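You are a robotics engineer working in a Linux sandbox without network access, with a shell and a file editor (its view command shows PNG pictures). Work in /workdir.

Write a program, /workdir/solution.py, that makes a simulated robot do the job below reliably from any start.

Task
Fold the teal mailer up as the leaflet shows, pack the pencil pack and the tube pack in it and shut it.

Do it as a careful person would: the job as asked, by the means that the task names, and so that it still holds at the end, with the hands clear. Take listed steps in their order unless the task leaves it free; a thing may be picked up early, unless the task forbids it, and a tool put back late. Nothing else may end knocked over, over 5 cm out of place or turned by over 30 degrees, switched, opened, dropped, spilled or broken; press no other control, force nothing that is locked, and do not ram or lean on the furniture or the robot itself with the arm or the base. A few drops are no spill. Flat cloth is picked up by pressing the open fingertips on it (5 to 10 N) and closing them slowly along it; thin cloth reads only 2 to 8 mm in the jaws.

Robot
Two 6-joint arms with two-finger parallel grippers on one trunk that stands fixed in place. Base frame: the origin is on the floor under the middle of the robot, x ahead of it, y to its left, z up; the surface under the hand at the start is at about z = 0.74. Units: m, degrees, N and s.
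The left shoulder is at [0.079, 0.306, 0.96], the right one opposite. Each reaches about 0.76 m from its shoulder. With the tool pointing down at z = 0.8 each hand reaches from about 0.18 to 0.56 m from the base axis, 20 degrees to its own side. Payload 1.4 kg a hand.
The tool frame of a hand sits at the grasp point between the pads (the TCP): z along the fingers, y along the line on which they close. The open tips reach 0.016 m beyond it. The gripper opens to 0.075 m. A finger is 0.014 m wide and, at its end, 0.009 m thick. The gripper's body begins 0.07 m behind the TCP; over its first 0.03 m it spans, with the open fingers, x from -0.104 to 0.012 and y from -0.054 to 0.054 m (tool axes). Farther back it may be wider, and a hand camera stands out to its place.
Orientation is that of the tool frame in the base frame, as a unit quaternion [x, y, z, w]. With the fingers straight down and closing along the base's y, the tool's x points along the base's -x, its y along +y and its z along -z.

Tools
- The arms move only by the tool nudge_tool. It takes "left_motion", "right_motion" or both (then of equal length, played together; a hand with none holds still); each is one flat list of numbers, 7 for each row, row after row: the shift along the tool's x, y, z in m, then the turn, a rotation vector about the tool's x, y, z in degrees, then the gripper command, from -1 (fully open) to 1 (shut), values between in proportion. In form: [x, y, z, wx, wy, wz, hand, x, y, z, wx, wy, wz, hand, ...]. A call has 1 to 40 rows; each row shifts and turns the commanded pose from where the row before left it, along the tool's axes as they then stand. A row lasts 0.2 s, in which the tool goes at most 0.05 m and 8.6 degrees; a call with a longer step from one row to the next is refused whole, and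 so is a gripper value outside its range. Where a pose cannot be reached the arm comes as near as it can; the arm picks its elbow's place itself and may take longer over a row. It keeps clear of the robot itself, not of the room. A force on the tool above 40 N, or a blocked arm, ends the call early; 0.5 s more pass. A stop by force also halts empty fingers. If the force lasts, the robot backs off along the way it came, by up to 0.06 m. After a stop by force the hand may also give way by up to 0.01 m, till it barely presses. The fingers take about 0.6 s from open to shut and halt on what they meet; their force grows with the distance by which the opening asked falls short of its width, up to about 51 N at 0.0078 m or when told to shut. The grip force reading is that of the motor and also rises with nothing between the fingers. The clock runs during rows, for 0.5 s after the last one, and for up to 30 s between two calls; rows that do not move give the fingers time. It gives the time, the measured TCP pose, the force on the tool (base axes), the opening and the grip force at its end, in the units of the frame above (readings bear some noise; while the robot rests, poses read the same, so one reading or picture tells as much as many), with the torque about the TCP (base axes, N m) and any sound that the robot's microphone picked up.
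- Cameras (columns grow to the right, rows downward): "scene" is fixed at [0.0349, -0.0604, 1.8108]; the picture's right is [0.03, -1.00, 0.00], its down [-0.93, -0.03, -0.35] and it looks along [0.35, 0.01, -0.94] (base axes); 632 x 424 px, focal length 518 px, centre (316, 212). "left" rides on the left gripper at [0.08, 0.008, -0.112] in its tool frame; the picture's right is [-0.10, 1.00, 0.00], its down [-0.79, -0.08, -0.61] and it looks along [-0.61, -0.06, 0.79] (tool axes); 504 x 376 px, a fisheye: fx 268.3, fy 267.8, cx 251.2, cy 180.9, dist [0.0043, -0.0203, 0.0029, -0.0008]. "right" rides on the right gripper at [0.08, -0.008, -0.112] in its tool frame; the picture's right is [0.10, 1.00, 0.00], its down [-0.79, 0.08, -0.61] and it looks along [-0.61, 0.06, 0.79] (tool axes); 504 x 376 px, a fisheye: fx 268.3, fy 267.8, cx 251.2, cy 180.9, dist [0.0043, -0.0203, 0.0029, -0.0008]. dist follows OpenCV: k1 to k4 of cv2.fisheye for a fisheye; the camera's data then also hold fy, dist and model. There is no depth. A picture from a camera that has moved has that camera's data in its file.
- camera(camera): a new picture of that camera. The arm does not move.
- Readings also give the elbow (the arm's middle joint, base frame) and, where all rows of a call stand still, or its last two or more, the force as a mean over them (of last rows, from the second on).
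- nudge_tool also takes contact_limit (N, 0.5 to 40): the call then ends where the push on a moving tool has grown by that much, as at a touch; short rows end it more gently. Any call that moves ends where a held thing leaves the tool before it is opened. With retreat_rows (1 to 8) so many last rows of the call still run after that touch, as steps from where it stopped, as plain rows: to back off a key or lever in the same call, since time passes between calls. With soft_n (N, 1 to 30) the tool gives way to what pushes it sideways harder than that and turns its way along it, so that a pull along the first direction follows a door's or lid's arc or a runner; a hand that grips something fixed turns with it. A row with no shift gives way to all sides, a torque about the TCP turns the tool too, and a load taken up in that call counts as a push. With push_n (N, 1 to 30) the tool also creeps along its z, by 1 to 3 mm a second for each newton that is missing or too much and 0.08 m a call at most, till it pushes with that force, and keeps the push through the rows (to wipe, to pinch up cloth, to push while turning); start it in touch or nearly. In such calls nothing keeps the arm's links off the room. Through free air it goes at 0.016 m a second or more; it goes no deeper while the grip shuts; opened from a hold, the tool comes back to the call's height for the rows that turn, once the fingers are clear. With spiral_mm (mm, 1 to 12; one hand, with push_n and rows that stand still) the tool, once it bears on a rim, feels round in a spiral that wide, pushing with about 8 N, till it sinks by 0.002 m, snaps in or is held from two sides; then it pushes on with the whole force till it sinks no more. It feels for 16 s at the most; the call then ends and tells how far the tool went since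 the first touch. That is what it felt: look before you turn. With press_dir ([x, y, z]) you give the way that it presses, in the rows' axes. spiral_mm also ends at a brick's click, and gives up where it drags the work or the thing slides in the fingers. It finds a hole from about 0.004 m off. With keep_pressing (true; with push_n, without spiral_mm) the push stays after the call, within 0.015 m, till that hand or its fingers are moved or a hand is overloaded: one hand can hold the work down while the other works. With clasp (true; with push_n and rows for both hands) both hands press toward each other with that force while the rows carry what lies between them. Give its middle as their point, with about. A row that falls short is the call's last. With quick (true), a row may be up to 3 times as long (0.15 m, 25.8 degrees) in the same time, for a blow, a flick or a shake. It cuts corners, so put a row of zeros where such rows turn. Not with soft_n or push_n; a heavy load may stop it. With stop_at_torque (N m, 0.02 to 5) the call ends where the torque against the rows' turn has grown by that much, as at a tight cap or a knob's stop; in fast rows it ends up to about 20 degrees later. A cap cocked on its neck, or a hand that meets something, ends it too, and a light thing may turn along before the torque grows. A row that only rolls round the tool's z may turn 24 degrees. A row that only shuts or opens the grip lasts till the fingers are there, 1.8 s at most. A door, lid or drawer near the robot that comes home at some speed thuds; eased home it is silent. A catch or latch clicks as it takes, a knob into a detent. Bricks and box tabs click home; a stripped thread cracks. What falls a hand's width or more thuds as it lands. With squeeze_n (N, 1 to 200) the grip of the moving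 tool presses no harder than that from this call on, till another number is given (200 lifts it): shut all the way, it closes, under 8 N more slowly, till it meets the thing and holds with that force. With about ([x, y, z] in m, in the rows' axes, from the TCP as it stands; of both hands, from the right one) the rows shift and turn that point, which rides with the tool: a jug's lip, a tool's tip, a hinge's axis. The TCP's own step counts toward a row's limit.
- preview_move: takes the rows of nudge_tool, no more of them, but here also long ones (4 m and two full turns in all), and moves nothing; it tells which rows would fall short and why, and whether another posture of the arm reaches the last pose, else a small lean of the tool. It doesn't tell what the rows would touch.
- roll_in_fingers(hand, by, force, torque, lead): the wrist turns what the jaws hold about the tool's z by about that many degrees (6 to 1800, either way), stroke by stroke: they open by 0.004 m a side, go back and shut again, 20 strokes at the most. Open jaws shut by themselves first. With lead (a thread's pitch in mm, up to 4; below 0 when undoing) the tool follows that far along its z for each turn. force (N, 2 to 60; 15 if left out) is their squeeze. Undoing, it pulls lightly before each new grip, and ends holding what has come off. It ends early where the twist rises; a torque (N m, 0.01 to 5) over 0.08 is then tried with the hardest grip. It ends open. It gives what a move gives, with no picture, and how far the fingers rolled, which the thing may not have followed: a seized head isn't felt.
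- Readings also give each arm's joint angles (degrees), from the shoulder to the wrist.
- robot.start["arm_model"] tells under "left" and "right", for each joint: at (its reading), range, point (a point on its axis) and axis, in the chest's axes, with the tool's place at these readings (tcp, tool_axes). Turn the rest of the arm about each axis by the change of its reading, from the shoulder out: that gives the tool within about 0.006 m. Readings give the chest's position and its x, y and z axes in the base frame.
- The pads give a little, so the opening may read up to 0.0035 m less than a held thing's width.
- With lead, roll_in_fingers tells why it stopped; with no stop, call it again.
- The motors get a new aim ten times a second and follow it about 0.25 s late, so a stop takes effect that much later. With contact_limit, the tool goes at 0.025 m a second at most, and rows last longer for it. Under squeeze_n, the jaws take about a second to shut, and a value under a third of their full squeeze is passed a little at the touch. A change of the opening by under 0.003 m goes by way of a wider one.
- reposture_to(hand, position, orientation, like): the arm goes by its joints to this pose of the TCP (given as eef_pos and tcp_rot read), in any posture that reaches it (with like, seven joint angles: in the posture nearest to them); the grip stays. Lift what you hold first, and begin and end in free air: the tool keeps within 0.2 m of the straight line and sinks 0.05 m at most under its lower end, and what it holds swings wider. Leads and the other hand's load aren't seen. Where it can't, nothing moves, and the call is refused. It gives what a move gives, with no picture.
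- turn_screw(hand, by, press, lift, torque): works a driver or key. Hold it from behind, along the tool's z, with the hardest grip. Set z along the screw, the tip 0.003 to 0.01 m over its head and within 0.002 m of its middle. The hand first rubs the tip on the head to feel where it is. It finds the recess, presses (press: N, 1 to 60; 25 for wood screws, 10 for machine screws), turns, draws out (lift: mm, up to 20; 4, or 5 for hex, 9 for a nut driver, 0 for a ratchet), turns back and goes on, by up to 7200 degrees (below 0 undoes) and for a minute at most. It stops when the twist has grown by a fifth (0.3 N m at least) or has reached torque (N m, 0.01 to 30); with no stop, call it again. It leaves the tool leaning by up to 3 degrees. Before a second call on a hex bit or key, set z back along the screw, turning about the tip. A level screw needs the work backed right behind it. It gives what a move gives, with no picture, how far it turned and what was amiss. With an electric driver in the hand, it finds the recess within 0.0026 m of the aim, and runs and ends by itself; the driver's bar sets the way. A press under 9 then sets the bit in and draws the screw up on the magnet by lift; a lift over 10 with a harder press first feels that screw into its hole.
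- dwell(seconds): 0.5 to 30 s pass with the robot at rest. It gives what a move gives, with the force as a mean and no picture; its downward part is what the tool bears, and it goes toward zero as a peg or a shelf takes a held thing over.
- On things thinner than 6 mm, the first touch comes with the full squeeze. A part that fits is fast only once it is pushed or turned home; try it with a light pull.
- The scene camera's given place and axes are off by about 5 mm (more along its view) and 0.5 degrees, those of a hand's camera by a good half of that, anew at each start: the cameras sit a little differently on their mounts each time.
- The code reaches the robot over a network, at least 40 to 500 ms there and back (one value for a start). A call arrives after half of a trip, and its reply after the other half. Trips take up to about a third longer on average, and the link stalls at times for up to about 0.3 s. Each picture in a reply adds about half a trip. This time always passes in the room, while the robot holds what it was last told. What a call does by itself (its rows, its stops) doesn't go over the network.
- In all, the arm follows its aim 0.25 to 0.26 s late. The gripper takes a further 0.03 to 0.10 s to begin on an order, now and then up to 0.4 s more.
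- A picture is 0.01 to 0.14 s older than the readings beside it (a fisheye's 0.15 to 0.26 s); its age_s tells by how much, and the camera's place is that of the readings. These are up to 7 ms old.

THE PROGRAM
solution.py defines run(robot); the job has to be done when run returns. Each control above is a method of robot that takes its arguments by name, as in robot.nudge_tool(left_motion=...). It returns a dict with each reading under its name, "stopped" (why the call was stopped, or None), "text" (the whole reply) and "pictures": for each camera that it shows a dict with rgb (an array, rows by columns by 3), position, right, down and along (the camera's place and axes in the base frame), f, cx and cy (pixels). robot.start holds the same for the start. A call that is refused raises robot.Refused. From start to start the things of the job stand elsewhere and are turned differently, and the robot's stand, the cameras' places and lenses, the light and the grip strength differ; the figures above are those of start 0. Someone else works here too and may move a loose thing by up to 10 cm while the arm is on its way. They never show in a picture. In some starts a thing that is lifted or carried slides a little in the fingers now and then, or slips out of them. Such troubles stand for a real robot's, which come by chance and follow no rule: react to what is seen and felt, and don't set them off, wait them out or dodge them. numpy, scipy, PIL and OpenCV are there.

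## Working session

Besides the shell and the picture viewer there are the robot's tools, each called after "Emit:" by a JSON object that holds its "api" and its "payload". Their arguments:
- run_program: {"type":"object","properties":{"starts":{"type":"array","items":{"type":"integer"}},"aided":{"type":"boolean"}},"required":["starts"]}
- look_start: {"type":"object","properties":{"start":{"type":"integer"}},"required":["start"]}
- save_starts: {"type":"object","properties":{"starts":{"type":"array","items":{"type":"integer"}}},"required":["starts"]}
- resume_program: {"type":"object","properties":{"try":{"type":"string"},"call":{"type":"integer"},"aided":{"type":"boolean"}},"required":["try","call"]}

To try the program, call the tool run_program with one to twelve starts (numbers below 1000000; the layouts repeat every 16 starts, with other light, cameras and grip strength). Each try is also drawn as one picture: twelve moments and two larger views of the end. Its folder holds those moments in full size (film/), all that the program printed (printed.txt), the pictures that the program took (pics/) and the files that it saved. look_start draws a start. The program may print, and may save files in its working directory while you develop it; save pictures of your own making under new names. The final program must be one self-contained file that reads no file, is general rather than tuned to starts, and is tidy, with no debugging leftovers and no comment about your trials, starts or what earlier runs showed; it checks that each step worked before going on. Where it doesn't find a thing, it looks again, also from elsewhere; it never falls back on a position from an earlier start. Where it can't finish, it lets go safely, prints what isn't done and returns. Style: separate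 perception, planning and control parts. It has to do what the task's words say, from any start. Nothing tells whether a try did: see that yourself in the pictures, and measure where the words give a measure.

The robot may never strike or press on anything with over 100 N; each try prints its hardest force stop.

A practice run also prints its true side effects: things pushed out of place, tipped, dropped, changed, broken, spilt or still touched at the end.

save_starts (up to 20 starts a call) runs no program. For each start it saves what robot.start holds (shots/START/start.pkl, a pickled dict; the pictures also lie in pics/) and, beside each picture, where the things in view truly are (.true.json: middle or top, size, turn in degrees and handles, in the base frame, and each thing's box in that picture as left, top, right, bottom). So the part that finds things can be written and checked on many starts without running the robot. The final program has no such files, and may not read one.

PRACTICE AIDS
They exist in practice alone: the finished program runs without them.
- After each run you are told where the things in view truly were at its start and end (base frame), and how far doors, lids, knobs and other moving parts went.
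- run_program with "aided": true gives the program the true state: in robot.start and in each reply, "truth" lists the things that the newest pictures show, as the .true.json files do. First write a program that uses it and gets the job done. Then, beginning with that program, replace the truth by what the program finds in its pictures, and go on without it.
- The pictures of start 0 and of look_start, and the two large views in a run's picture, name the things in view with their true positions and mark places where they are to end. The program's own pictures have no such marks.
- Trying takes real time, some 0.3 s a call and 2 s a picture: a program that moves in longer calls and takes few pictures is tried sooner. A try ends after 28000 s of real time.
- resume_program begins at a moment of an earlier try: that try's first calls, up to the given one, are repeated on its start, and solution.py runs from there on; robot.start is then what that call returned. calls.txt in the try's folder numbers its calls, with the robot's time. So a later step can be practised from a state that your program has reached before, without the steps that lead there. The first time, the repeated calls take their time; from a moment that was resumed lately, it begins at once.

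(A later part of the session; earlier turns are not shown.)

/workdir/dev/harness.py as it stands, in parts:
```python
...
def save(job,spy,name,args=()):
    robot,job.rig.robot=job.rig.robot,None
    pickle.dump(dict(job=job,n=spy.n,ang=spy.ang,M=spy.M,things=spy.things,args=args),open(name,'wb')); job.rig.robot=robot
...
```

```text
truly, at the end (base frame, m): teal mailer middle [0.4, 0.043, 0.741], turned -82.0 degrees; pencil pack middle [0.399, 0.043, 0.751], turned -82.0 degrees; teal mailer inside top [0.404, 0.044, 0.743], turned -82.0 degrees; tube pack middle [0.397, 0.036, 0.768], turned 98.0 degrees; teal mailer left wall top middle [0.387, 0.128, 0.8], turned to 83.6 degrees (shut 90.0, open 0.0); teal mailer left outer wall middle [0.387, 0.131, 0.771], turned to 89.5 degrees (shut 90.0, open 0.0); teal mailer left inner wall middle [0.388, 0.124, 0.772], turned to 95.6 degrees (shut 90.0, open 0.0); teal mailer left lid wing middle [0.39, 0.115, 0.777], turned to 103.3 degrees (shut 90.0, open 0.0); teal mailer right wall top middle [0.412, -0.041, 0.799], turned to 91.5 degrees (shut 90.0, open 0.0); teal mailer lid middle [0.4, 0.044, 0.798], turned to 90.9 degrees (shut 90.0, open 0.0); teal mailer right outer wall middle [0.412, -0.044, 0.771], turned to 89.5 degrees (shut 90.0, open 0.0); teal mailer right inner wall middle [0.411, -0.037, 0.771], turned to 87.8 degrees (shut 90.0, open 0.0); teal mailer front wall middle [0.348, 0.036, 0.77], turned to 89.1 degrees (shut 90.0, open 0.0); teal mailer tuck flap middle [0.351, 0.036, 0.77], turned to 88.7 degrees (shut 90.0, open 0.0); teal mailer back wall middle [0.45, 0.051, 0.771], turned to 91.3 degrees (shut 90.0, open 0.0)
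truly, parts that move: teal mailer left inner wall turns from 90 (shut) to 0 (open) degrees: -0 at the start, -0 to 108.9 on the way, 95.6 at the end; teal mailer left wall top turns from 90 (shut) to 0 (open) degrees: -0 at the start, -0 to 98.2 on the way, 83.6 at the end; teal mailer left outer wall turns from 90 (shut) to 0 (open) degrees: -0 at the start, -0 to 90.4 on the way, 89.5 at the end; teal mailer left back ear turns from 90 (shut) to 0 (open) degrees: 0 at the start, -77.2 to 171.8 on the way, 89.5 at the end; teal mailer left front ear turns from 90 (shut) to 0 (open) degrees: -0 at the start, -10.9 to 172 on the way, 89.4 at the end; teal mailer left lid wing turns from 90 (shut) to 0 (open) degrees: 0 at the start, 0 to 172 on the way, 103.3 at the end; teal mailer back wall turns from 90 (shut) to 0 (open) degrees: -0 at the start, -0 to 162.9 on the way, 91.3 at the end; teal mailer front wall turns from 90 (shut) to 0 (open) degrees: 0 at the start, 0 to 143.3 on the way, 89.1 at the end

start 1021: the program ran to its end; ended at 960 s after 373 calls; force stops 1, the hardest at 40 N; side effects: none; picture: runs/092_start1021/film.png
truly, at the start (base frame, m): teal mailer middle [0.47, -0.169, 0.741], turned 135.0 degrees; pencil pack middle [0.485, 0.175, 0.748], turned -83.0 degrees; teal mailer inside top [0.467, -0.172, 0.743], turned 135.0 degrees; tube pack middle [0.61, -0.422, 0.748], turned -37.0 degrees; teal mailer right inner wall middle [0.341, -0.041, 0.741], turned to -0.0 degrees (shut 90.0, open 0.0); teal mailer right wall top middle [0.364, -0.063, 0.741], turned to -0.0 degrees (shut 90.0, open 0.0); teal mailer right outer wall middle [0.386, -0.086, 0.741], turned to -0.0 degrees (shut 90.0, open 0.0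); teal mailer right back ear middle [0.338, -0.149, 0.741], turned to 0.0 degrees (shut 90.0, open 0.0); teal mailer right front ear middle [0.449, -0.037, 0.741], turned to -0.0 degrees (shut 90.0, open 0.0); teal mailer tuck flap middle [0.304, -0.335, 0.741], turned to -0.0 degrees (shut 90.0, open 0.0); teal mailer right lid wing middle [0.287, -0.213, 0.741], turned to 0.0 degrees (shut 90.0, open 0.0); teal mailer left lid wing middle [0.426, -0.351, 0.741], turned to 0.0 degrees (shut 90.0, open 0.0); teal mailer front wall middle [0.526, -0.112, 0.741], turned to 0.0 degrees (shut 90.0, open 0.0); teal mailer back wall middle [0.413, -0.226, 0.741], turned to -0.0 degrees (shut 90.0, open 0.0); teal mailer lid middle [0.357, -0.282, 0.741], turned to -0.0 degrees (shut 90.0, open 0.0); teal mailer left back ear middle [0.49, -0.301, 0.741], turned to 0.0 degrees (shut 90.0, open 0.0)
truly, at the end (base frame, m): teal mailer middle [0.394, 0.035, 0.741], turned -80.0 degrees; pencil pack middle [0.396, 0.036, 0.751], turned -80.0 degrees; teal mailer inside top [0.398, 0.036, 0.743], turned -80.0 degrees; tube pack middle [0.398, 0.02, 0.768], turned 100.0 degrees; teal mailer left wall top middle [0.379, 0.119, 0.8], turned to 83.8 degrees (shut 90.0, open 0.0); teal mailer left outer wall middle [0.379, 0.122, 0.771], turned to 89.5 degrees (shut 90.0, open 0.0); teal mailer left inner wall middle [0.38, 0.115, 0.772], turned to 95.4 degrees (shut 90.0, open 0.0); teal mailer left lid wing middle [0.382, 0.106, 0.777], turned to 103.3 degrees (shut 90.0, open 0.0); teal mailer right wall top middle [0.409, -0.049, 0.8], turned to 81.9 degrees (shut 90.0, open 0.0); teal mailer right outer wall middle [0.409, -0.052, 0.771], turned to 89.6 degrees (shut 90.0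, open 0.0); teal mailer lid middle [0.394, 0.035, 0.798], turned to 90.9 degrees (shut 90.0, open 0.0); teal mailer right inner wall middle [0.408, -0.045, 0.772], turned to 97.3 degrees (shut 90.0, open 0.0); teal mailer tuck flap middle [0.346, 0.027, 0.77], turned to 88.7 degrees (shut 90.0, open 0.0); teal mailer front wall middle [0.343, 0.026, 0.77], turned to 89.1 degrees (shut 90.0, open 0.0); teal mailer back wall middle [0.444, 0.044, 0.771], turned to 91.3 degrees (shut 90.0, open 0.0)
truly, parts that move: teal mailer right inner wall turns from 90 (shut) to 0 (open) degrees: -0 at the start, -0.2 to 100 on the way, 97.3 at the end; teal mailer right wall top turns from 90 (shut) to 0 (open) degrees: -0 at the start, -0.2 to 99.2 on the way, 81.9 at the end; teal mailer right outer wall turns from 90 (shut) to 0 (open) degrees: -0 at the start, -0.6 to 90.5 on the way, 89.6 at the end; teal mailer right back ear turns from 90 (shut) to 0 (open) degrees: 0 at the start, -78.8 to 171 on the way, 89.5 at the end; teal mailer right front ear turns from 90 (shut) to 0 (open) degrees: -0 at the start, -11 to 170.8 on the way, 89.4 at the end; teal mailer tuck flap turns from 90 (shut) to 0 (open) degrees: -0 at the start, -0.2 to 127 on the way, 88.7 at the end; teal mailer right lid wing turns from 90 (shut) to 0 (open) degrees: 0 at the start, -0.4 to 172 on the way, 96.7 at the end; teal mailer left lid wing turns from 90 (shut) to 0 (open) degrees: 0 at the start, 0 to 172 on the way, 103.3 at the end

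start 1022: the program ran to its end; ended at 900 s after 329 calls; force stops 0; side effects: none; picture: runs/092_start1022/film.png
truly, at the start (base frame, m): teal mailer middle [0.467, -0.059, 0.741], turned 139.0 degrees; pencil pack middle [0.339, 0.201, 0.748], turned -173.0 degrees; teal mailer inside top [0.464, -0.063, 0.743], turned 139.0 degrees; tube pack middle [0.526, -0.356, 0.748], turned 163.0 degrees; teal mailer right inner wall middle [0.329, 0.058, 0.741], turned to -0.0 degrees (shut 90.0, open 0.0); teal mailer right wall top middle [0.353, 0.038, 0.741], turned to -0.0 degrees (shut 90.0, open 0.0); teal mailer right outer wall middle [0.377, 0.017, 0.741], turned to -0.0 degrees (shut 90.0, open 0.0); teal mailer right front ear middle [0.436, 0.07, 0.741], turned to -0.0 degrees (shut 90.0, open 0.0); teal mailer right back ear middle [0.334, -0.05, 0.741], turned to 0.0 degrees (shut 90.0, open 0.0); teal mailer right lid wing middle [0.288, -0.117, 0.741], turned to 0.0 degrees (shut 90.0, open 0.0); teal mailer front wall middle [0.519, 0.001, 0.741], turned to 0.0 degrees (shut 90.0, open 0.0); teal mailer back wall middle [0.414, -0.121, 0.741], turned to -0.0 degrees (shut 90.0, open 0.0); teal mailer lid middle [0.363, -0.181, 0.741], turned to -0.0 degrees (shut 90.0, open 0.0); teal mailer tuck flap middle [0.314, -0.238, 0.741], turned to -0.0 degrees (shut 90.0, open 0.0); teal mailer left front ear middle [0.6, -0.069, 0.741], turned to -0.0 degrees (shut 90.0, open 0.0); teal mailer left outer wall middle [0.556, -0.136, 0.741], turned to -0.0 degrees (shut 90.0, open 0.0)
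truly, at the end (base frame, m): teal mailer middle [0.404, 0.047, 0.741], turned -81.0 degrees; pencil pack middle [0.404, 0.043, 0.751], turned 99.0 degrees; teal mailer inside top [0.408, 0.047, 0.743], turned -81.0 degrees; tube pack middle [0.404, 0.038, 0.768], turned -82.0 degrees; teal mailer left wall top middle [0.391, 0.131, 0.8], turned to 84.4 degrees (shut 90.0, open 0.0); teal mailer left outer wall middle [0.39, 0.134, 0.771], turned to 89.5 degrees (shut 90.0, open 0.0); teal mailer left inner wall middle [0.391, 0.127, 0.772], turned to 94.8 degrees (shut 90.0, open 0.0); teal mailer left lid wing middle [0.393, 0.118, 0.778], turned to 103.3 degrees (shut 90.0, open 0.0); teal mailer right wall top middle [0.417, -0.038, 0.799], turned to 93.5 degrees (shut 90.0, open 0.0); teal mailer lid middle [0.404, 0.047, 0.799], turned to 89.3 degrees (shut 90.0, open 0.0); teal mailer right outer wall middle [0.417, -0.041, 0.771], turned to 89.5 degrees (shut 90.0, open 0.0); teal mailer tuck flap middle [0.355, 0.039, 0.773], turned to 90.3 degrees (shut 90.0, open 0.0); teal mailer right inner wall middle [0.416, -0.034, 0.771], turned to 85.8 degrees (shut 90.0, open 0.0); teal mailer front wall middle [0.352, 0.039, 0.77], turned to 89.1 degrees (shut 90.0, open 0.0); teal mailer back wall middle [0.454, 0.054, 0.771], turned to 91.3 degrees (shut 90.0, open 0.0)
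truly, parts that move: teal mailer right inner wall turns from 90 (shut) to 0 (open) degrees: -0 at the start, -0 to 102.9 on the way, 85.8 at the end; teal mailer right wall top turns from 90 (shut) to 0 (open) degrees: -0 at the start, -0 to 98.8 on the way, 93.5 at the end; teal mailer right outer wall turns from 90 (shut) to 0 (open) degrees: -0 at the start, -0 to 90.5 on the way, 89.5 at the end; teal mailer right front ear turns from 90 (shut) to 0 (open) degrees: -0 at the start, -11.8 to 171.5 on the way, 89.4 at the end; teal mailer right back ear turns from 90 (shut) to 0 (open) degrees: 0 at the start, -78.8 to 170.5 on the way, 89.5 at the end; teal mailer right lid wing turns from 90 (shut) to 0 (open) degrees: 0 at the start, 0 to 172 on the way, 96.4 at the end; teal mailer front wall turns from 90 (shut) to 0 (open) degrees: 0 at the start, 0 to 143.8 on the way, 89.1 at the end; teal mailer back wall turns from 90 (shut) to 0 (open) degrees: -0 at the start, -0.1 to 163.3 on the way, 91.3 at the end

start 1023: the program ran to its end; ended at 861 s after 321 calls; force stops 0; side effects: none; picture: runs/092_start1023/film.png
truly, at the start (base frame, m): teal mailer middle [0.437, -0.028, 0.741], turned 108.0 degrees; pencil pack middle [0.243, 0.261, 0.748], turned 123.0 degrees; teal mailer inside top [0.433, -0.03, 0.743], turned 108.0 degrees; tube pack middle [0.362, -0.257, 0.748], turned 140.0 degrees; teal mailer right inner wall middle [0.381, 0.144, 0.741], turned to -0.0 degrees (shut 90.0, open 0.0); teal mailer right wall top middle [0.39, 0.114, 0.741], turned to -0.0 degrees (shut 90.0, open 0.0); teal mailer right back ear middle [0.328, 0.049, 0.741], turned to 0.0 degrees (shut 90.0, open 0.0); teal mailer right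 outer wall middle [0.4, 0.083, 0.741], turned to -0.0 degrees (shut 90.0, open 0.0); teal mailer right lid wing middle [0.255, 0.015, 0.741], turned to 0.0 degrees (shut 90.0, open 0.0); teal mailer right front ear middle [0.479, 0.098, 0.741], turned to -0.0 degrees (shut 90.0, open 0.0); teal mailer back wall middle [0.36, -0.053, 0.741], turned to -0.0 degrees (shut 90.0, open 0.0); teal mailer lid middle [0.285, -0.078, 0.741], turned to -0.0 degrees (shut 90.0, open 0.0); teal mailer front wall middle [0.513, -0.004, 0.741], turned to 0.0 degrees (shut 90.0, open 0.0); teal mailer tuck flap middle [0.214, -0.101, 0.741], turned to -0.0 degrees (shut 90.0, open 0.0); teal mailer left back ear middle [0.395, -0.155, 0.741], turned to 0.0 degrees (shut 90.0, open 0.0); teal mailer left lid wing middle [0.315, -0.171, 0.741], turned to 0.0 degrees (shut 90.0, open 0.0)
truly, at the end (base frame, m): teal mailer middle [0.389, 0.045, 0.741], turned -78.0 degrees; pencil pack middle [0.389, 0.046, 0.751], turned 103.0 degrees; teal mailer inside top [0.393, 0.046, 0.743], turned -78.0 degrees; tube pack middle [0.391, 0.042, 0.768], turned -78.0 degrees; teal mailer left wall top middle [0.371, 0.129, 0.8], turned to 89.9 degrees (shut 90.0, open 0.0); teal mailer left outer wall middle [0.37, 0.132, 0.771], turned to 89.5 degrees (shut 90.0, open 0.0); teal mailer left inner wall middle [0.372, 0.125, 0.771], turned to 89.4 degrees (shut 90.0, open 0.0); teal mailer left lid wing middle [0.375, 0.116, 0.777], turned to 103.3 degrees (shut 90.0, open 0.0); teal mailer lid middle [0.389, 0.045, 0.798], turned to 90.8 degrees (shut 90.0, open 0.0); teal mailer right wall top middle [0.407, -0.038, 0.8], turned to 81.3 degrees (shut 90.0, open 0.0); teal mailer tuck flap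 middle [0.341, 0.035, 0.77], turned to 88.7 degrees (shut 90.0, open 0.0); teal mailer front wall middle [0.338, 0.034, 0.77], turned to 89.1 degrees (shut 90.0, open 0.0); teal mailer right outer wall middle [0.407, -0.041, 0.771], turned to 89.6 degrees (shut 90.0, open 0.0); teal mailer right inner wall middle [0.406, -0.034, 0.772], turned to 97.9 degrees (shut 90.0, open 0.0); teal mailer back wall middle [0.439, 0.056, 0.771], turned to 91.3 degrees (shut 90.0, open 0.0)
truly, parts that move: teal mailer right inner wall turns from 90 (shut) to 0 (open) degrees: -0 at the start, -0 to 109.6 on the way, 97.9 at the end; teal mailer right wall top turns from 90 (shut) to 0 (open) degrees: -0 at the start, -0.1 to 99.1 on the way, 81.3 at the end; teal mailer right back ear turns from 90 (shut) to 0 (open) degrees: 0 at the start, -77.4 to 171.6 on the way, 89.5 at the end; teal mailer right outer wall turns from 90 (shut) to 0 (open) degrees: -0 at the start, -0 to 90.5 on the way, 89.6 at the end; teal mailer right lid wing turns from 90 (shut) to 0 (open) degrees: 0 at the start, 0 to 172 on the way, 96.8 at the end; teal mailer right front ear turns from 90 (shut) to 0 (open) degrees: -0 at the start, -11.6 to 172 on the way, 89.4 at the end; teal mailer back wall turns from 90 (shut) to 0 (open) degrees: -0 at the start, -0.1 to 162.9 on the way, 91.3 at the end; teal mailer lid turns from 90 (shut) to 0 (open) degrees: -0 at the start, -76.7 to 90.9 on the way, 90.8 at the end

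start 1024: the program ran to its end; ended at 915 s after 380 calls; force stops 0; side effects: none; picture: runs/092_start1024/film.png
truly, at the start (base frame, m): teal mailer middle [0.343, -0.154, 0.741], turned -101.0 degrees; pencil pack middle [0.491, 0.234, 0.748], turned 89.0 degrees; teal mailer inside top [0.347, -0.155, 0.743], turned -101.0 degrees; tube pack middle [0.56, -0.453, 0.748], turned -72.0 degrees; teal mailer right inner wall middle [0.307, -0.332, 0.741], turned to -0.0 degrees (shut 90.0, open 0.0); teal mailer right wall top middle [0.313, -0.301, 0.741], turned to -0.0 degrees (shut 90.0, open 0.0); teal mailer right outer wall middle [0.32, -0.269, 0.741], turned to -0.0 degrees (shut 90.0, open 0.0); teal mailer right front ear middle [0.244, -0.244, 0.741], turned to -0.0 degrees (shut 90.0, open 0.0); teal mailer right back ear middle [0.399, -0.275, 0.741], turned to 0.0 degrees (shut 90.0, open 0.0); teal mailer left inner wall middle [0.379, 0.024, 0.741], turned to -0.0 degrees (shut 90.0, open 0.0); teal mailer right lid wing middle [0.48, -0.282, 0.741], turned to 0.0 degrees (shut 90.0, open 0.0)
truly, at the end (base frame, m): teal mailer middle [0.399, 0.049, 0.741], turned -79.0 degrees; pencil pack middle [0.399, 0.048, 0.751], turned 102.0 degrees; teal mailer inside top [0.403, 0.05, 0.743], turned -79.0 degrees; tube pack middle [0.403, 0.04, 0.768], turned 101.0 degrees; teal mailer left wall top middle [0.384, 0.133, 0.799], turned to 91.5 degrees (shut 90.0, open 0.0); teal mailer left outer wall middle [0.383, 0.136, 0.771], turned to 89.5 degrees (shut 90.0, open 0.0); teal mailer left inner wall middle [0.384, 0.129, 0.771], turned to 87.8 degrees (shut 90.0, open 0.0); teal mailer left lid wing middle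 [0.386, 0.12, 0.778], turned to 103.3 degrees (shut 90.0, open 0.0); teal mailer lid middle [0.4, 0.049, 0.799], turned to 89.4 degrees (shut 90.0, open 0.0); teal mailer right wall top middle [0.415, -0.035, 0.799], turned to 93.3 degrees (shut 90.0, open 0.0); teal mailer tuck flap middle [0.351, 0.04, 0.773], turned to 90.2 degrees (shut 90.0, open 0.0); teal mailer front wall middle [0.348, 0.04, 0.77], turned to 89.1 degrees (shut 90.0, open 0.0); teal mailer right outer wall middle [0.416, -0.038, 0.771], turned to 89.5 degrees (shut 90.0, open 0.0); teal mailer right inner wall middle [0.414, -0.031, 0.771], turned to 85.9 degrees (shut 90.0, open 0.0); teal mailer back wall middle [0.449, 0.059, 0.771], turned to 91.3 degrees (shut 90.0, open 0.0)
truly, parts that move: teal mailer right inner wall turns from 90 (shut) to 0 (open) degrees: -0 at the start, -0 to 102.1 on the way, 85.9 at the end; teal mailer right wall top turns from 90 (shut) to 0 (open) degrees: -0 at the start, -0 to 98.3 on the way, 93.3 at the end; teal mailer right outer wall turns from 90 (shut) to 0 (open) degrees: -0 at the start, -0 to 90.5 on the way, 89.5 at the end; teal mailer right front ear turns from 90 (shut) to 0 (open) degrees: -0 at the start, -10.1 to 168.2 on the way, 89.4 at the end; teal mailer right back ear turns from 90 (shut) to 0 (open) degrees: 0 at the start, -78.8 to 170 on the way, 89.5 at the end; teal mailer left inner wall turns from 90 (shut) to 0 (open) degrees: -0 at the start, -0 to 110 on the way, 87.8 at the end; teal mailer right lid wing turns from 90 (shut) to 0 (open) degrees: 0 at the start, -0.3 to 172 on the way, 95.7 at the end; teal mailer front wall turns from 90 (shut) to 0 (open) degrees: 0 at the start, 0 to 142.9 on the way, 89.1 at the end

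start 1025: the program ran to its end; ended at 843 s after 297 calls; force stops 0; side effects: none; picture: runs/092_start1025/film.png
truly, at the start (base frame, m): teal mailer middle [0.432, 0.087, 0.741], turned -90.0 degrees; pencil pack middle [0.622, 0.324, 0.748], turned 5.0 degrees; teal mailer inside top [0.436, 0.087, 0.743], turned -90.0 degrees; tube pack middle [0.609, -0.161, 0.748], turned 160.0 degrees; teal mailer left inner wall middle [0.431, 0.268, 0.741], turned to -0.0 degrees (shut 90.0, open 0.0); teal mailer left front ear middle [0.352, 0.194, 0.741], turned to -0.0 degrees (shut 90.0, open 0.0); teal mailer left wall top middle [0.431, 0.237, 0.741], turned to -0.0 degrees (shut 90.0, open 0.0); teal mailer right inner wall middle [0.433, -0.094, 0.741], turned to -0.0 degrees (shut 90.0, open 0.0); teal mailer left outer wall middle [0.431, 0.205, 0.741], turned to -0.0 degrees (shut 90.0, open 0.0)
truly, at the end (base frame, m): teal mailer middle [0.395, 0.044, 0.741], turned -77.0 degrees; pencil pack middle [0.392, 0.043, 0.751], turned -77.0 degrees; teal mailer inside top [0.399, 0.045, 0.743], turned -77.0 degrees; tube pack middle [0.398, 0.037, 0.768], turned -77.0 degrees; teal mailer left wall top middle [0.376, 0.127, 0.799], turned to 91.5 degrees (shut 90.0, open 0.0); teal mailer left outer wall middle [0.375, 0.13, 0.771], turned to 89.5 degrees (shut 90.0, open 0.0); teal mailer left inner wall middle [0.376, 0.123, 0.771], turned to 87.8 degrees (shut 90.0, open 0.0); teal mailer left lid wing middle [0.379, 0.114, 0.777], turned to 103.3 degrees (shut 90.0, open 0.0); teal mailer right wall top middle [0.414, -0.039, 0.8], turned to 87.4 degrees (shut 90.0, open 0.0); teal mailer lid middle [0.395, 0.044,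 0.797], turned to 91.2 degrees (shut 90.0, open 0.0); teal mailer right outer wall middle [0.415, -0.042, 0.771], turned to 89.5 degrees (shut 90.0, open 0.0); teal mailer right inner wall middle [0.413, -0.035, 0.772], turned to 91.9 degrees (shut 90.0, open 0.0); teal mailer front wall middle [0.344, 0.032, 0.77], turned to 89.1 degrees (shut 90.0, open 0.0); teal mailer tuck flap middle [0.347, 0.033, 0.77], turned to 88.4 degrees (shut 90.0, open 0.0); teal mailer back wall middle [0.444, 0.055, 0.771], turned to 91.3 degrees (shut 90.0, open 0.0)
truly, parts that move: teal mailer left inner wall turns from 90 (shut) to 0 (open) degrees: -0 at the start, -0 to 109.8 on the way, 87.8 at the end; teal mailer left front ear turns from 90 (shut) to 0 (open) degrees: -0 at the start, -10.3 to 172 on the way, 89.4 at the end; teal mailer left wall top turns from 90 (shut) to 0 (open) degrees: -0 at the start, -0.1 to 99.1 on the way, 91.5 at the end; teal mailer right inner wall turns from 90 (shut) to 0 (open) degrees: -0 at the start, -0 to 108.8 on the way, 91.9 at the end; teal mailer left outer wall turns from 90 (shut) to 0 (open) degrees: -0 at the start, -0.1 to 90.5 on the way, 89.5 at the end; teal mailer front wall turns from 90 (shut) to 0 (open) degrees: 0 at the start, 0 to 142.5 on the way, 89.1 at the end; teal mailer left back ear turns from 90 (shut) to 0 (open) degrees: 0 at the start, -78.6 to 171.3 on the way, 89.5 at the end; teal mailer right wall top turns from 90 (shut) to 0 (open) degrees: -0 at the start, -0.1 to 98.1 on the way, 87.4 at the end

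start 1026: the program ran to its end; ended at 834 s after 324 calls; force stops 0; side effects: none; picture: runs/092_start1026/film.png
truly, at the start (base frame, m): teal mailer middle [0.414, -0.002, 0.741], turned 67.0 degrees; pencil pack middle [0.414, 0.299, 0.748], turned 69.0 degrees; teal mailer inside top [0.411, -0.001, 0.743], turned 67.0 degrees; tube pack middle [0.459, -0.219, 0.748], turned 69.0 degrees; teal mailer left inner wall middle [0.345, -0.17, 0.741], turned to -0.0 degrees (shut 90.0, open 0.0); teal mailer left wall top middle [0.357, -0.141, 0.741], turned to -0.0 degrees (shut 90.0, open 0.0); teal mailer left outer wall middle [0.369, -0.111, 0.741], turned to -0.0 degrees (shut 90.0, open 0.0); teal mailer left front ear middle [0.446, -0.132, 0.741], turned to -0.0 degrees (shut 90.0, open 0.0); teal mailer left back ear middle [0.3, -0.071, 0.741], turned to 0.0 degrees (shut 90.0, open 0.0); teal mailer right lid wing middle [0.304, 0.149, 0.741], turned to 0.0 degrees (shut 90.0, open 0.0); teal mailer lid middle [0.267, 0.059, 0.741], turned to -0.0 degrees (shut 90.0, open 0.0); teal mailer right back ear middle [0.383, 0.127, 0.741], turned to 0.0 degrees (shut 90.0, open 0.0); teal mailer back wall middle [0.34, 0.028, 0.741], turned to -0.0 degrees (shut 90.0, open 0.0); teal mailer tuck flap middle [0.198, 0.087, 0.741], turned to -0.0 degrees (shut 90.0, open 0.0); teal mailer left lid wing middle [0.229, -0.032, 0.741], turned to 0.0 degrees (shut 90.0, open 0.0); teal mailer right outer wall middle [0.459, 0.106, 0.741], turned to -0.0 degrees (shut 90.0, open 0.0)
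truly, at the end (base frame, m): teal mailer middle [0.396, 0.047, 0.741], turned -82.0 degrees; pencil pack middle [0.396, 0.04, 0.751], turned -82.0 degrees; teal mailer inside top [0.4, 0.047, 0.743], turned -82.0 degrees; tube pack middle [0.398, 0.038, 0.768], turned 98.0 degrees; teal mailer left wall top middle [0.384, 0.131, 0.8], turned to 82.0 degrees (shut 90.0, open 0.0); teal mailer left outer wall middle [0.384, 0.135, 0.771], turned to 89.6 degrees (shut 90.0, open 0.0); teal mailer left inner wall middle [0.385, 0.128, 0.772], turned to 97.3 degrees (shut 90.0, open 0.0); teal mailer left lid wing middle [0.386, 0.118, 0.778], turned to 103.3 degrees (shut 90.0, open 0.0); teal mailer lid middle [0.396, 0.047, 0.799], turned to 89.7 degrees (shut 90.0, open 0.0); teal mailer right wall top middle [0.408, -0.037, 0.8], turned to 81.9 degrees (shut 90.0, open 0.0); teal mailer tuck flap middle [0.347, 0.04, 0.772], turned to 89.9 degrees (shut 90.0, open 0.0); teal mailer front wall middle [0.344, 0.04, 0.77], turned to 89.1 degrees (shut 90.0, open 0.0); teal mailer right outer wall middle [0.408, -0.041, 0.771], turned to 89.6 degrees (shut 90.0, open 0.0); teal mailer right inner wall middle [0.407, -0.034, 0.772], turned to 97.3 degrees (shut 90.0, open 0.0); teal mailer back wall middle [0.446, 0.054, 0.771], turned to 91.3 degrees (shut 90.0, open 0.0)
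truly, parts that move: teal mailer left inner wall turns from 90 (shut) to 0 (open) degrees: -0 at the start, -0 to 111.8 on the way, 97.3 at the end; teal mailer left wall top turns from 90 (shut) to 0 (open) degrees: -0 at the start, -0 to 99.4 on the way, 82 at the end; teal mailer left outer wall turns from 90 (shut) to 0 (open) degrees: -0 at the start, -0 to 90.5 on the way, 89.6 at the end; teal mailer left front ear turns from 90 (shut) to 0 (open) degrees: -0 at the start, -11.6 to 170 on the way, 89.4 at the end; teal mailer left back ear turns from 90 (shut) to 0 (open) degrees: 0 at the start, -78.8 to 172 on the way, 89.5 at the end; teal mailer right lid wing turns from 90 (shut) to 0 (open) degrees: 0 at the start, -0.1 to 172 on the way, 96.3 at the end; teal mailer lid turns from 90 (shut) to 0 (open) degrees: -0 at the start, -82.7 to 89.7 on the way, 89.7 at the end; teal mailer right back ear turns from 90 (shut) to 0 (open) degrees: 0 at the start, -78.8 to 170.8 on the way, 89.5 at the end
Setback while trying to put the tube pack in: the tube pack is not in the jaws

start 1027: the program ran to its end; ended at 812 s after 330 calls; force stops 1, the hardest at 40 N; side effects: none; picture: runs/092_start1027/film.png
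truly, at the start (base frame, m): teal mailer middle [0.352, -0.003, 0.741], turned -92.0 degrees; pencil pack middle [0.392, 0.351, 0.748], turned 69.0 degrees; teal mailer inside top [0.356, -0.003, 0.743], turned -92.0 degrees; tube pack middle [0.495, -0.21, 0.748], turned 126.0 degrees; teal mailer right inner wall middle [0.347, -0.184, 0.741], turned to -0.0 degrees (shut 90.0, open 0.0); teal mailer right wall top middle [0.348, -0.153, 0.741], turned to -0.0 degrees (shut 90.0, open 0.0); teal mailer left inner wall middle [0.357, 0.178, 0.741], turned to -0.0 degrees (shut 90.0, open 0.0); teal mailer right outer wall middle [0.349, -0.121, 0.741], turned to -0.0 degrees (shut 90.0, open 0.0); teal mailer left wall top middle [0.356, 0.147, 0.741], turned to -0.0 degrees (shut 90.0, open 0.0)
truly, at the end (base frame, m): teal mailer middle [0.402, 0.03, 0.741], turned -81.0 degrees; pencil pack middle [0.399, 0.031, 0.751], turned -81.0 degrees; teal mailer inside top [0.406, 0.031, 0.743], turned -81.0 degrees; tube pack middle [0.402, 0.022, 0.768], turned -82.0 degrees; teal mailer left wall top middle [0.388, 0.114, 0.8], turned to 84.5 degrees (shut 90.0, open 0.0); teal mailer left outer wall middle [0.387, 0.117, 0.771], turned to 89.5 degrees (shut 90.0, open 0.0); teal mailer left lid wing middle [0.391, 0.101, 0.777], turned to 103.3 degrees (shut 90.0, open 0.0); teal mailer right wall top middle [0.416, -0.054, 0.8], turned to 84.8 degrees (shut 90.0, open 0.0); teal mailer lid middle [0.402, 0.03, 0.797], turned to 91.2 degrees (shut 90.0, open 0.0); teal mailer right outer wall middle [0.416, -0.057, 0.771], turned to 89.5 degrees (shut 90.0, open 0.0); teal mailer right inner wall middle [0.415, -0.05, 0.772], turned to 94.5 degrees (shut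 90.0, open 0.0); teal mailer front wall middle [0.35, 0.022, 0.77], turned to 89.1 degrees (shut 90.0, open 0.0); teal mailer tuck flap middle [0.353, 0.022, 0.77], turned to 88.3 degrees (shut 90.0, open 0.0); teal mailer back wall middle [0.452, 0.038, 0.771], turned to 91.3 degrees (shut 90.0, open 0.0)
truly, parts that move: teal mailer right inner wall turns from 90 (shut) to 0 (open) degrees: -0 at the start, -0 to 101.4 on the way, 94.5 at the end; teal mailer right wall top turns from 90 (shut) to 0 (open) degrees: -0 at the start, -0 to 98.9 on the way, 84.8 at the end; teal mailer left inner wall turns from 90 (shut) to 0 (open) degrees: -0 at the start, -0 to 109.8 on the way, 94.7 at the end; teal mailer right outer wall turns from 90 (shut) to 0 (open) degrees: -0 at the start, -0 to 90.5 on the way, 89.5 at the end; teal mailer left wall top turns from 90 (shut) to 0 (open) degrees: -0 at the start, -0.1 to 98.9 on the way, 84.5 at the end; teal mailer left outer wall turns from 90 (shut) to 0 (open) degrees: -0 at the start, -0 to 90.5 on the way, 89.5 at the end; teal mailer left front ear turns from 90 (shut) to 0 (open) degrees: -0 at the start, -8.2 to 171.8 on the way, 89.4 at the end; teal mailer right front ear turns from 90 (shut) to 0 (open) degrees: -0 at the start, -9.3 to 169.2 on the way, 89.4 at the end
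Setback while trying to fold the first side wall: stopped in row 6 (left hand): the held thing left the tool; the commanded pose is now the measured one

start 1028: the program ran to its end; ended at 876 s after 328 calls; force stops 0; side effects: none; picture: runs/092_start1028/film.png
truly, at the start (base frame, m): teal mailer middle [0.532, -0.037, 0.741], turned 60.0 degrees; pencil pack middle [0.551, 0.3, 0.748], turned 153.0 degrees; teal mailer inside top [0.528, -0.036, 0.743], turned 60.0 degrees; tube pack middle [0.566, -0.289, 0.748], turned 9.0 degrees; teal mailer left inner wall middle [0.441, -0.195, 0.741], turned to -0.0 degrees (shut 90.0, open 0.0); teal mailer left wall top middle [0.457, -0.167, 0.741], turned to -0.0 degrees (shut 90.0, open 0.0); teal mailer left outer wall middle [0.473, -0.139, 0.741], turned to -0.0 degrees (shut 90.0, open 0.0); teal mailer right lid wing middle [0.442, 0.127, 0.741], turned to 0.0 degrees (shut 90.0, open 0.0)
truly, at the end (base frame, m): teal mailer middle [0.397, 0.049, 0.742], turned -82.0 degrees; pencil pack middle [0.4, 0.048, 0.751], turned 97.0 degrees; teal mailer inside top [0.401, 0.049, 0.743], turned -82.0 degrees; tube pack middle [0.396, 0.043, 0.768], turned 96.0 degrees; teal mailer left wall top middle [0.385, 0.133, 0.799], turned to 94.9 degrees (shut 90.0, open 0.0); teal mailer left outer wall middle [0.385, 0.136, 0.771], turned to 89.5 degrees (shut 90.0, open 0.0); teal mailer left inner wall middle [0.386, 0.129, 0.771], turned to 84.3 degrees (shut 90.0, open 0.0); teal mailer left lid wing middle [0.387, 0.12, 0.778], turned to 103.3 degrees (shut 90.0, open 0.0); teal mailer lid middle [0.397, 0.049, 0.799], turned to 89.5 degrees (shut 90.0, open 0.0); teal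 mailer right wall top middle [0.409, -0.036, 0.8], turned to 82.8 degrees (shut 90.0, open 0.0); teal mailer tuck flap middle [0.349, 0.042, 0.773], turned to 90.1 degrees (shut 90.0, open 0.0); teal mailer front wall middle [0.346, 0.041, 0.77], turned to 89.1 degrees (shut 90.0, open 0.0); teal mailer right outer wall middle [0.409, -0.039, 0.771], turned to 89.6 degrees (shut 90.0, open 0.0); teal mailer right inner wall middle [0.408, -0.032, 0.772], turned to 96.4 degrees (shut 90.0, open 0.0); teal mailer back wall middle [0.447, 0.056, 0.771], turned to 91.3 degrees (shut 90.0, open 0.0)
truly, parts that move: teal mailer left inner wall turns from 90 (shut) to 0 (open) degrees: -0 at the start, -0 to 106.1 on the way, 84.3 at the end; teal mailer left wall top turns from 90 (shut) to 0 (open) degrees: -0 at the start, -0 to 99.1 on the way, 94.9 at the end; teal mailer left outer wall turns from 90 (shut) to 0 (open) degrees: -0 at the start, -0 to 90.5 on the way, 89.5 at the end; teal mailer right lid wing turns from 90 (shut) to 0 (open) degrees: 0 at the start, -0.3 to 172 on the way, 95.7 at the end; teal mailer tuck flap turns from 90 (shut) to 0 (open) degrees: -0 at the start, -0.4 to 127.1 on the way, 90.1 at the end; teal mailer left back ear turns from 90 (shut) to 0 (open) degrees: 0 at the start, -78.8 to 172 on the way, 89.5 at the end; teal mailer left lid wing turns from 90 (shut) to 0 (open) degrees: 0 at the start, 0 to 172 on the way, 103.3 at the end; teal mailer lid turns from 90 (shut) to 0 (open) degrees: -0 at the start, -80.2 to 89.5 on the way, 89.5 at the end
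Setback while trying to stand the front wall: the left hand fell short: row 1 (row 1: the arm would meet the robot's body; short by 0.009 m and 1.0 degrees)
```

```bash
cd /workdir && cp solution.py old/solution_092.py; ls runs/092_start1027 runs/092_start1027/film
```

```text
runs/092_start1027:
calls.txt
film
film.png
pics
printed.txt
solution.py

runs/092_start1027/film:
00_0s.png
01_48s.png
02_80s.png
03_118s.png
04_154s.png
05_198s.png
06_261s.png
07_330s.png
08_414s.png
09_516s.png
10_676s.png
11_812s.png
```

View /workdir/runs/092_start1027/film.png

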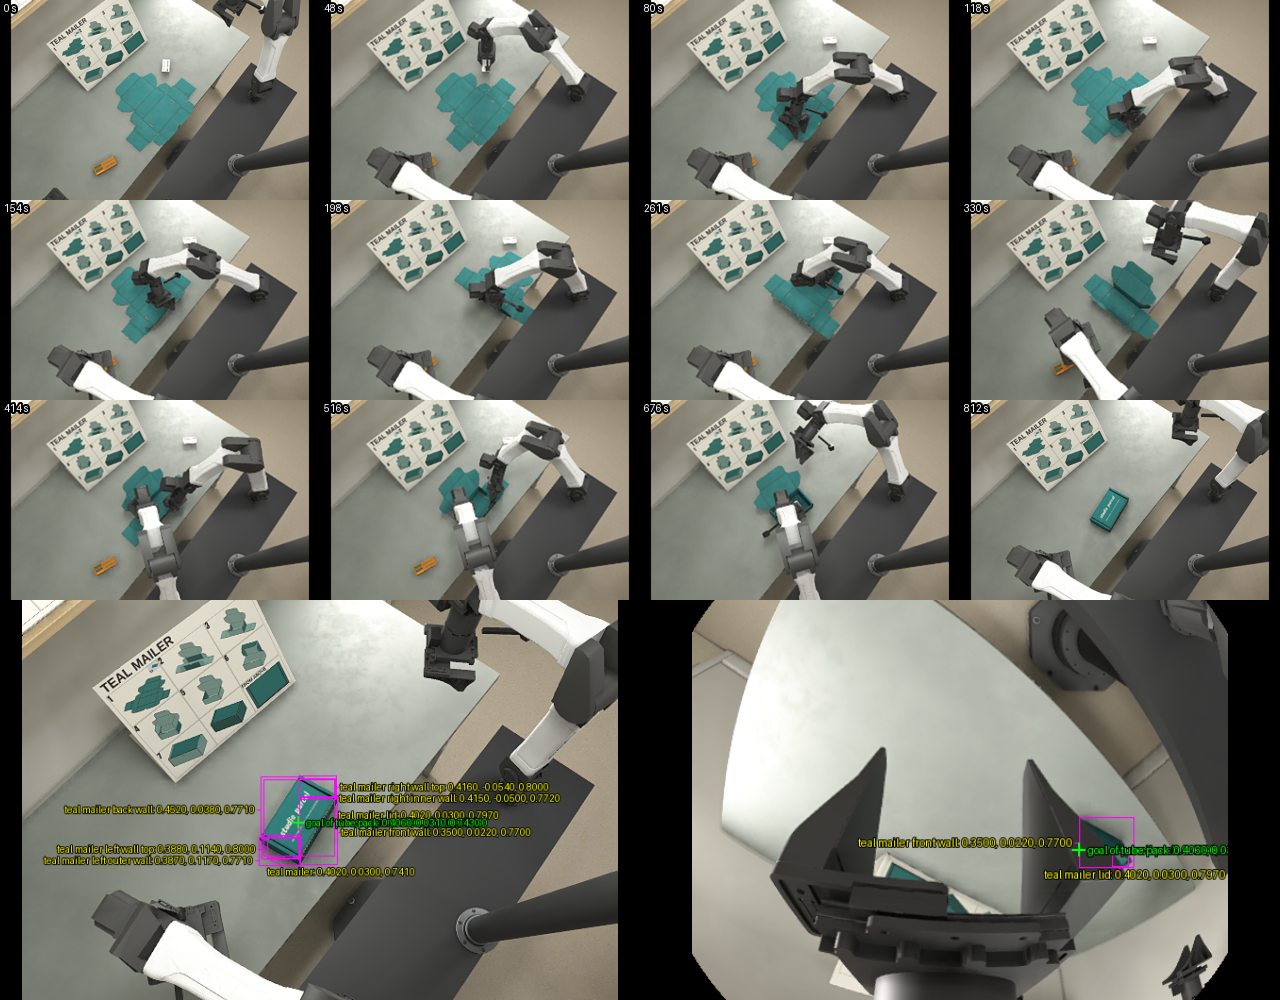

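```bash
cd /workdir && python - <<'E'
import glob
from PIL import Image, ImageDraw
runs=sorted(glob.glob('runs/092_*'))
S=Image.new('RGB',(4*474,3*318))
for k,r in enumerate(runs):
    im=Image.open(sorted(glob.glob(r+'/film/*.png'))[-1]).convert('RGB').resize((474,318),Image.LANCZOS)
    ImageDraw.Draw(im).text((4,4),r[-4:],fill=(255,255,0)); S.paste(im,(k%4*474,k//4*318))
S.save('tmp/ends_092.png')
E
grep -n -i "stop\|left the tool" runs/092_start1021/calls.txt runs/092_start1027/calls.txt | cut -c1-260 | head; head -5 runs/092_start1027/calls.txt | cut -c1-200
```

```text
1 3.5 s nudge_tool
2 3.5 s camera
3 3.6 s camera
4 3.7 s camera
5 35.7 s nudge_tool
```

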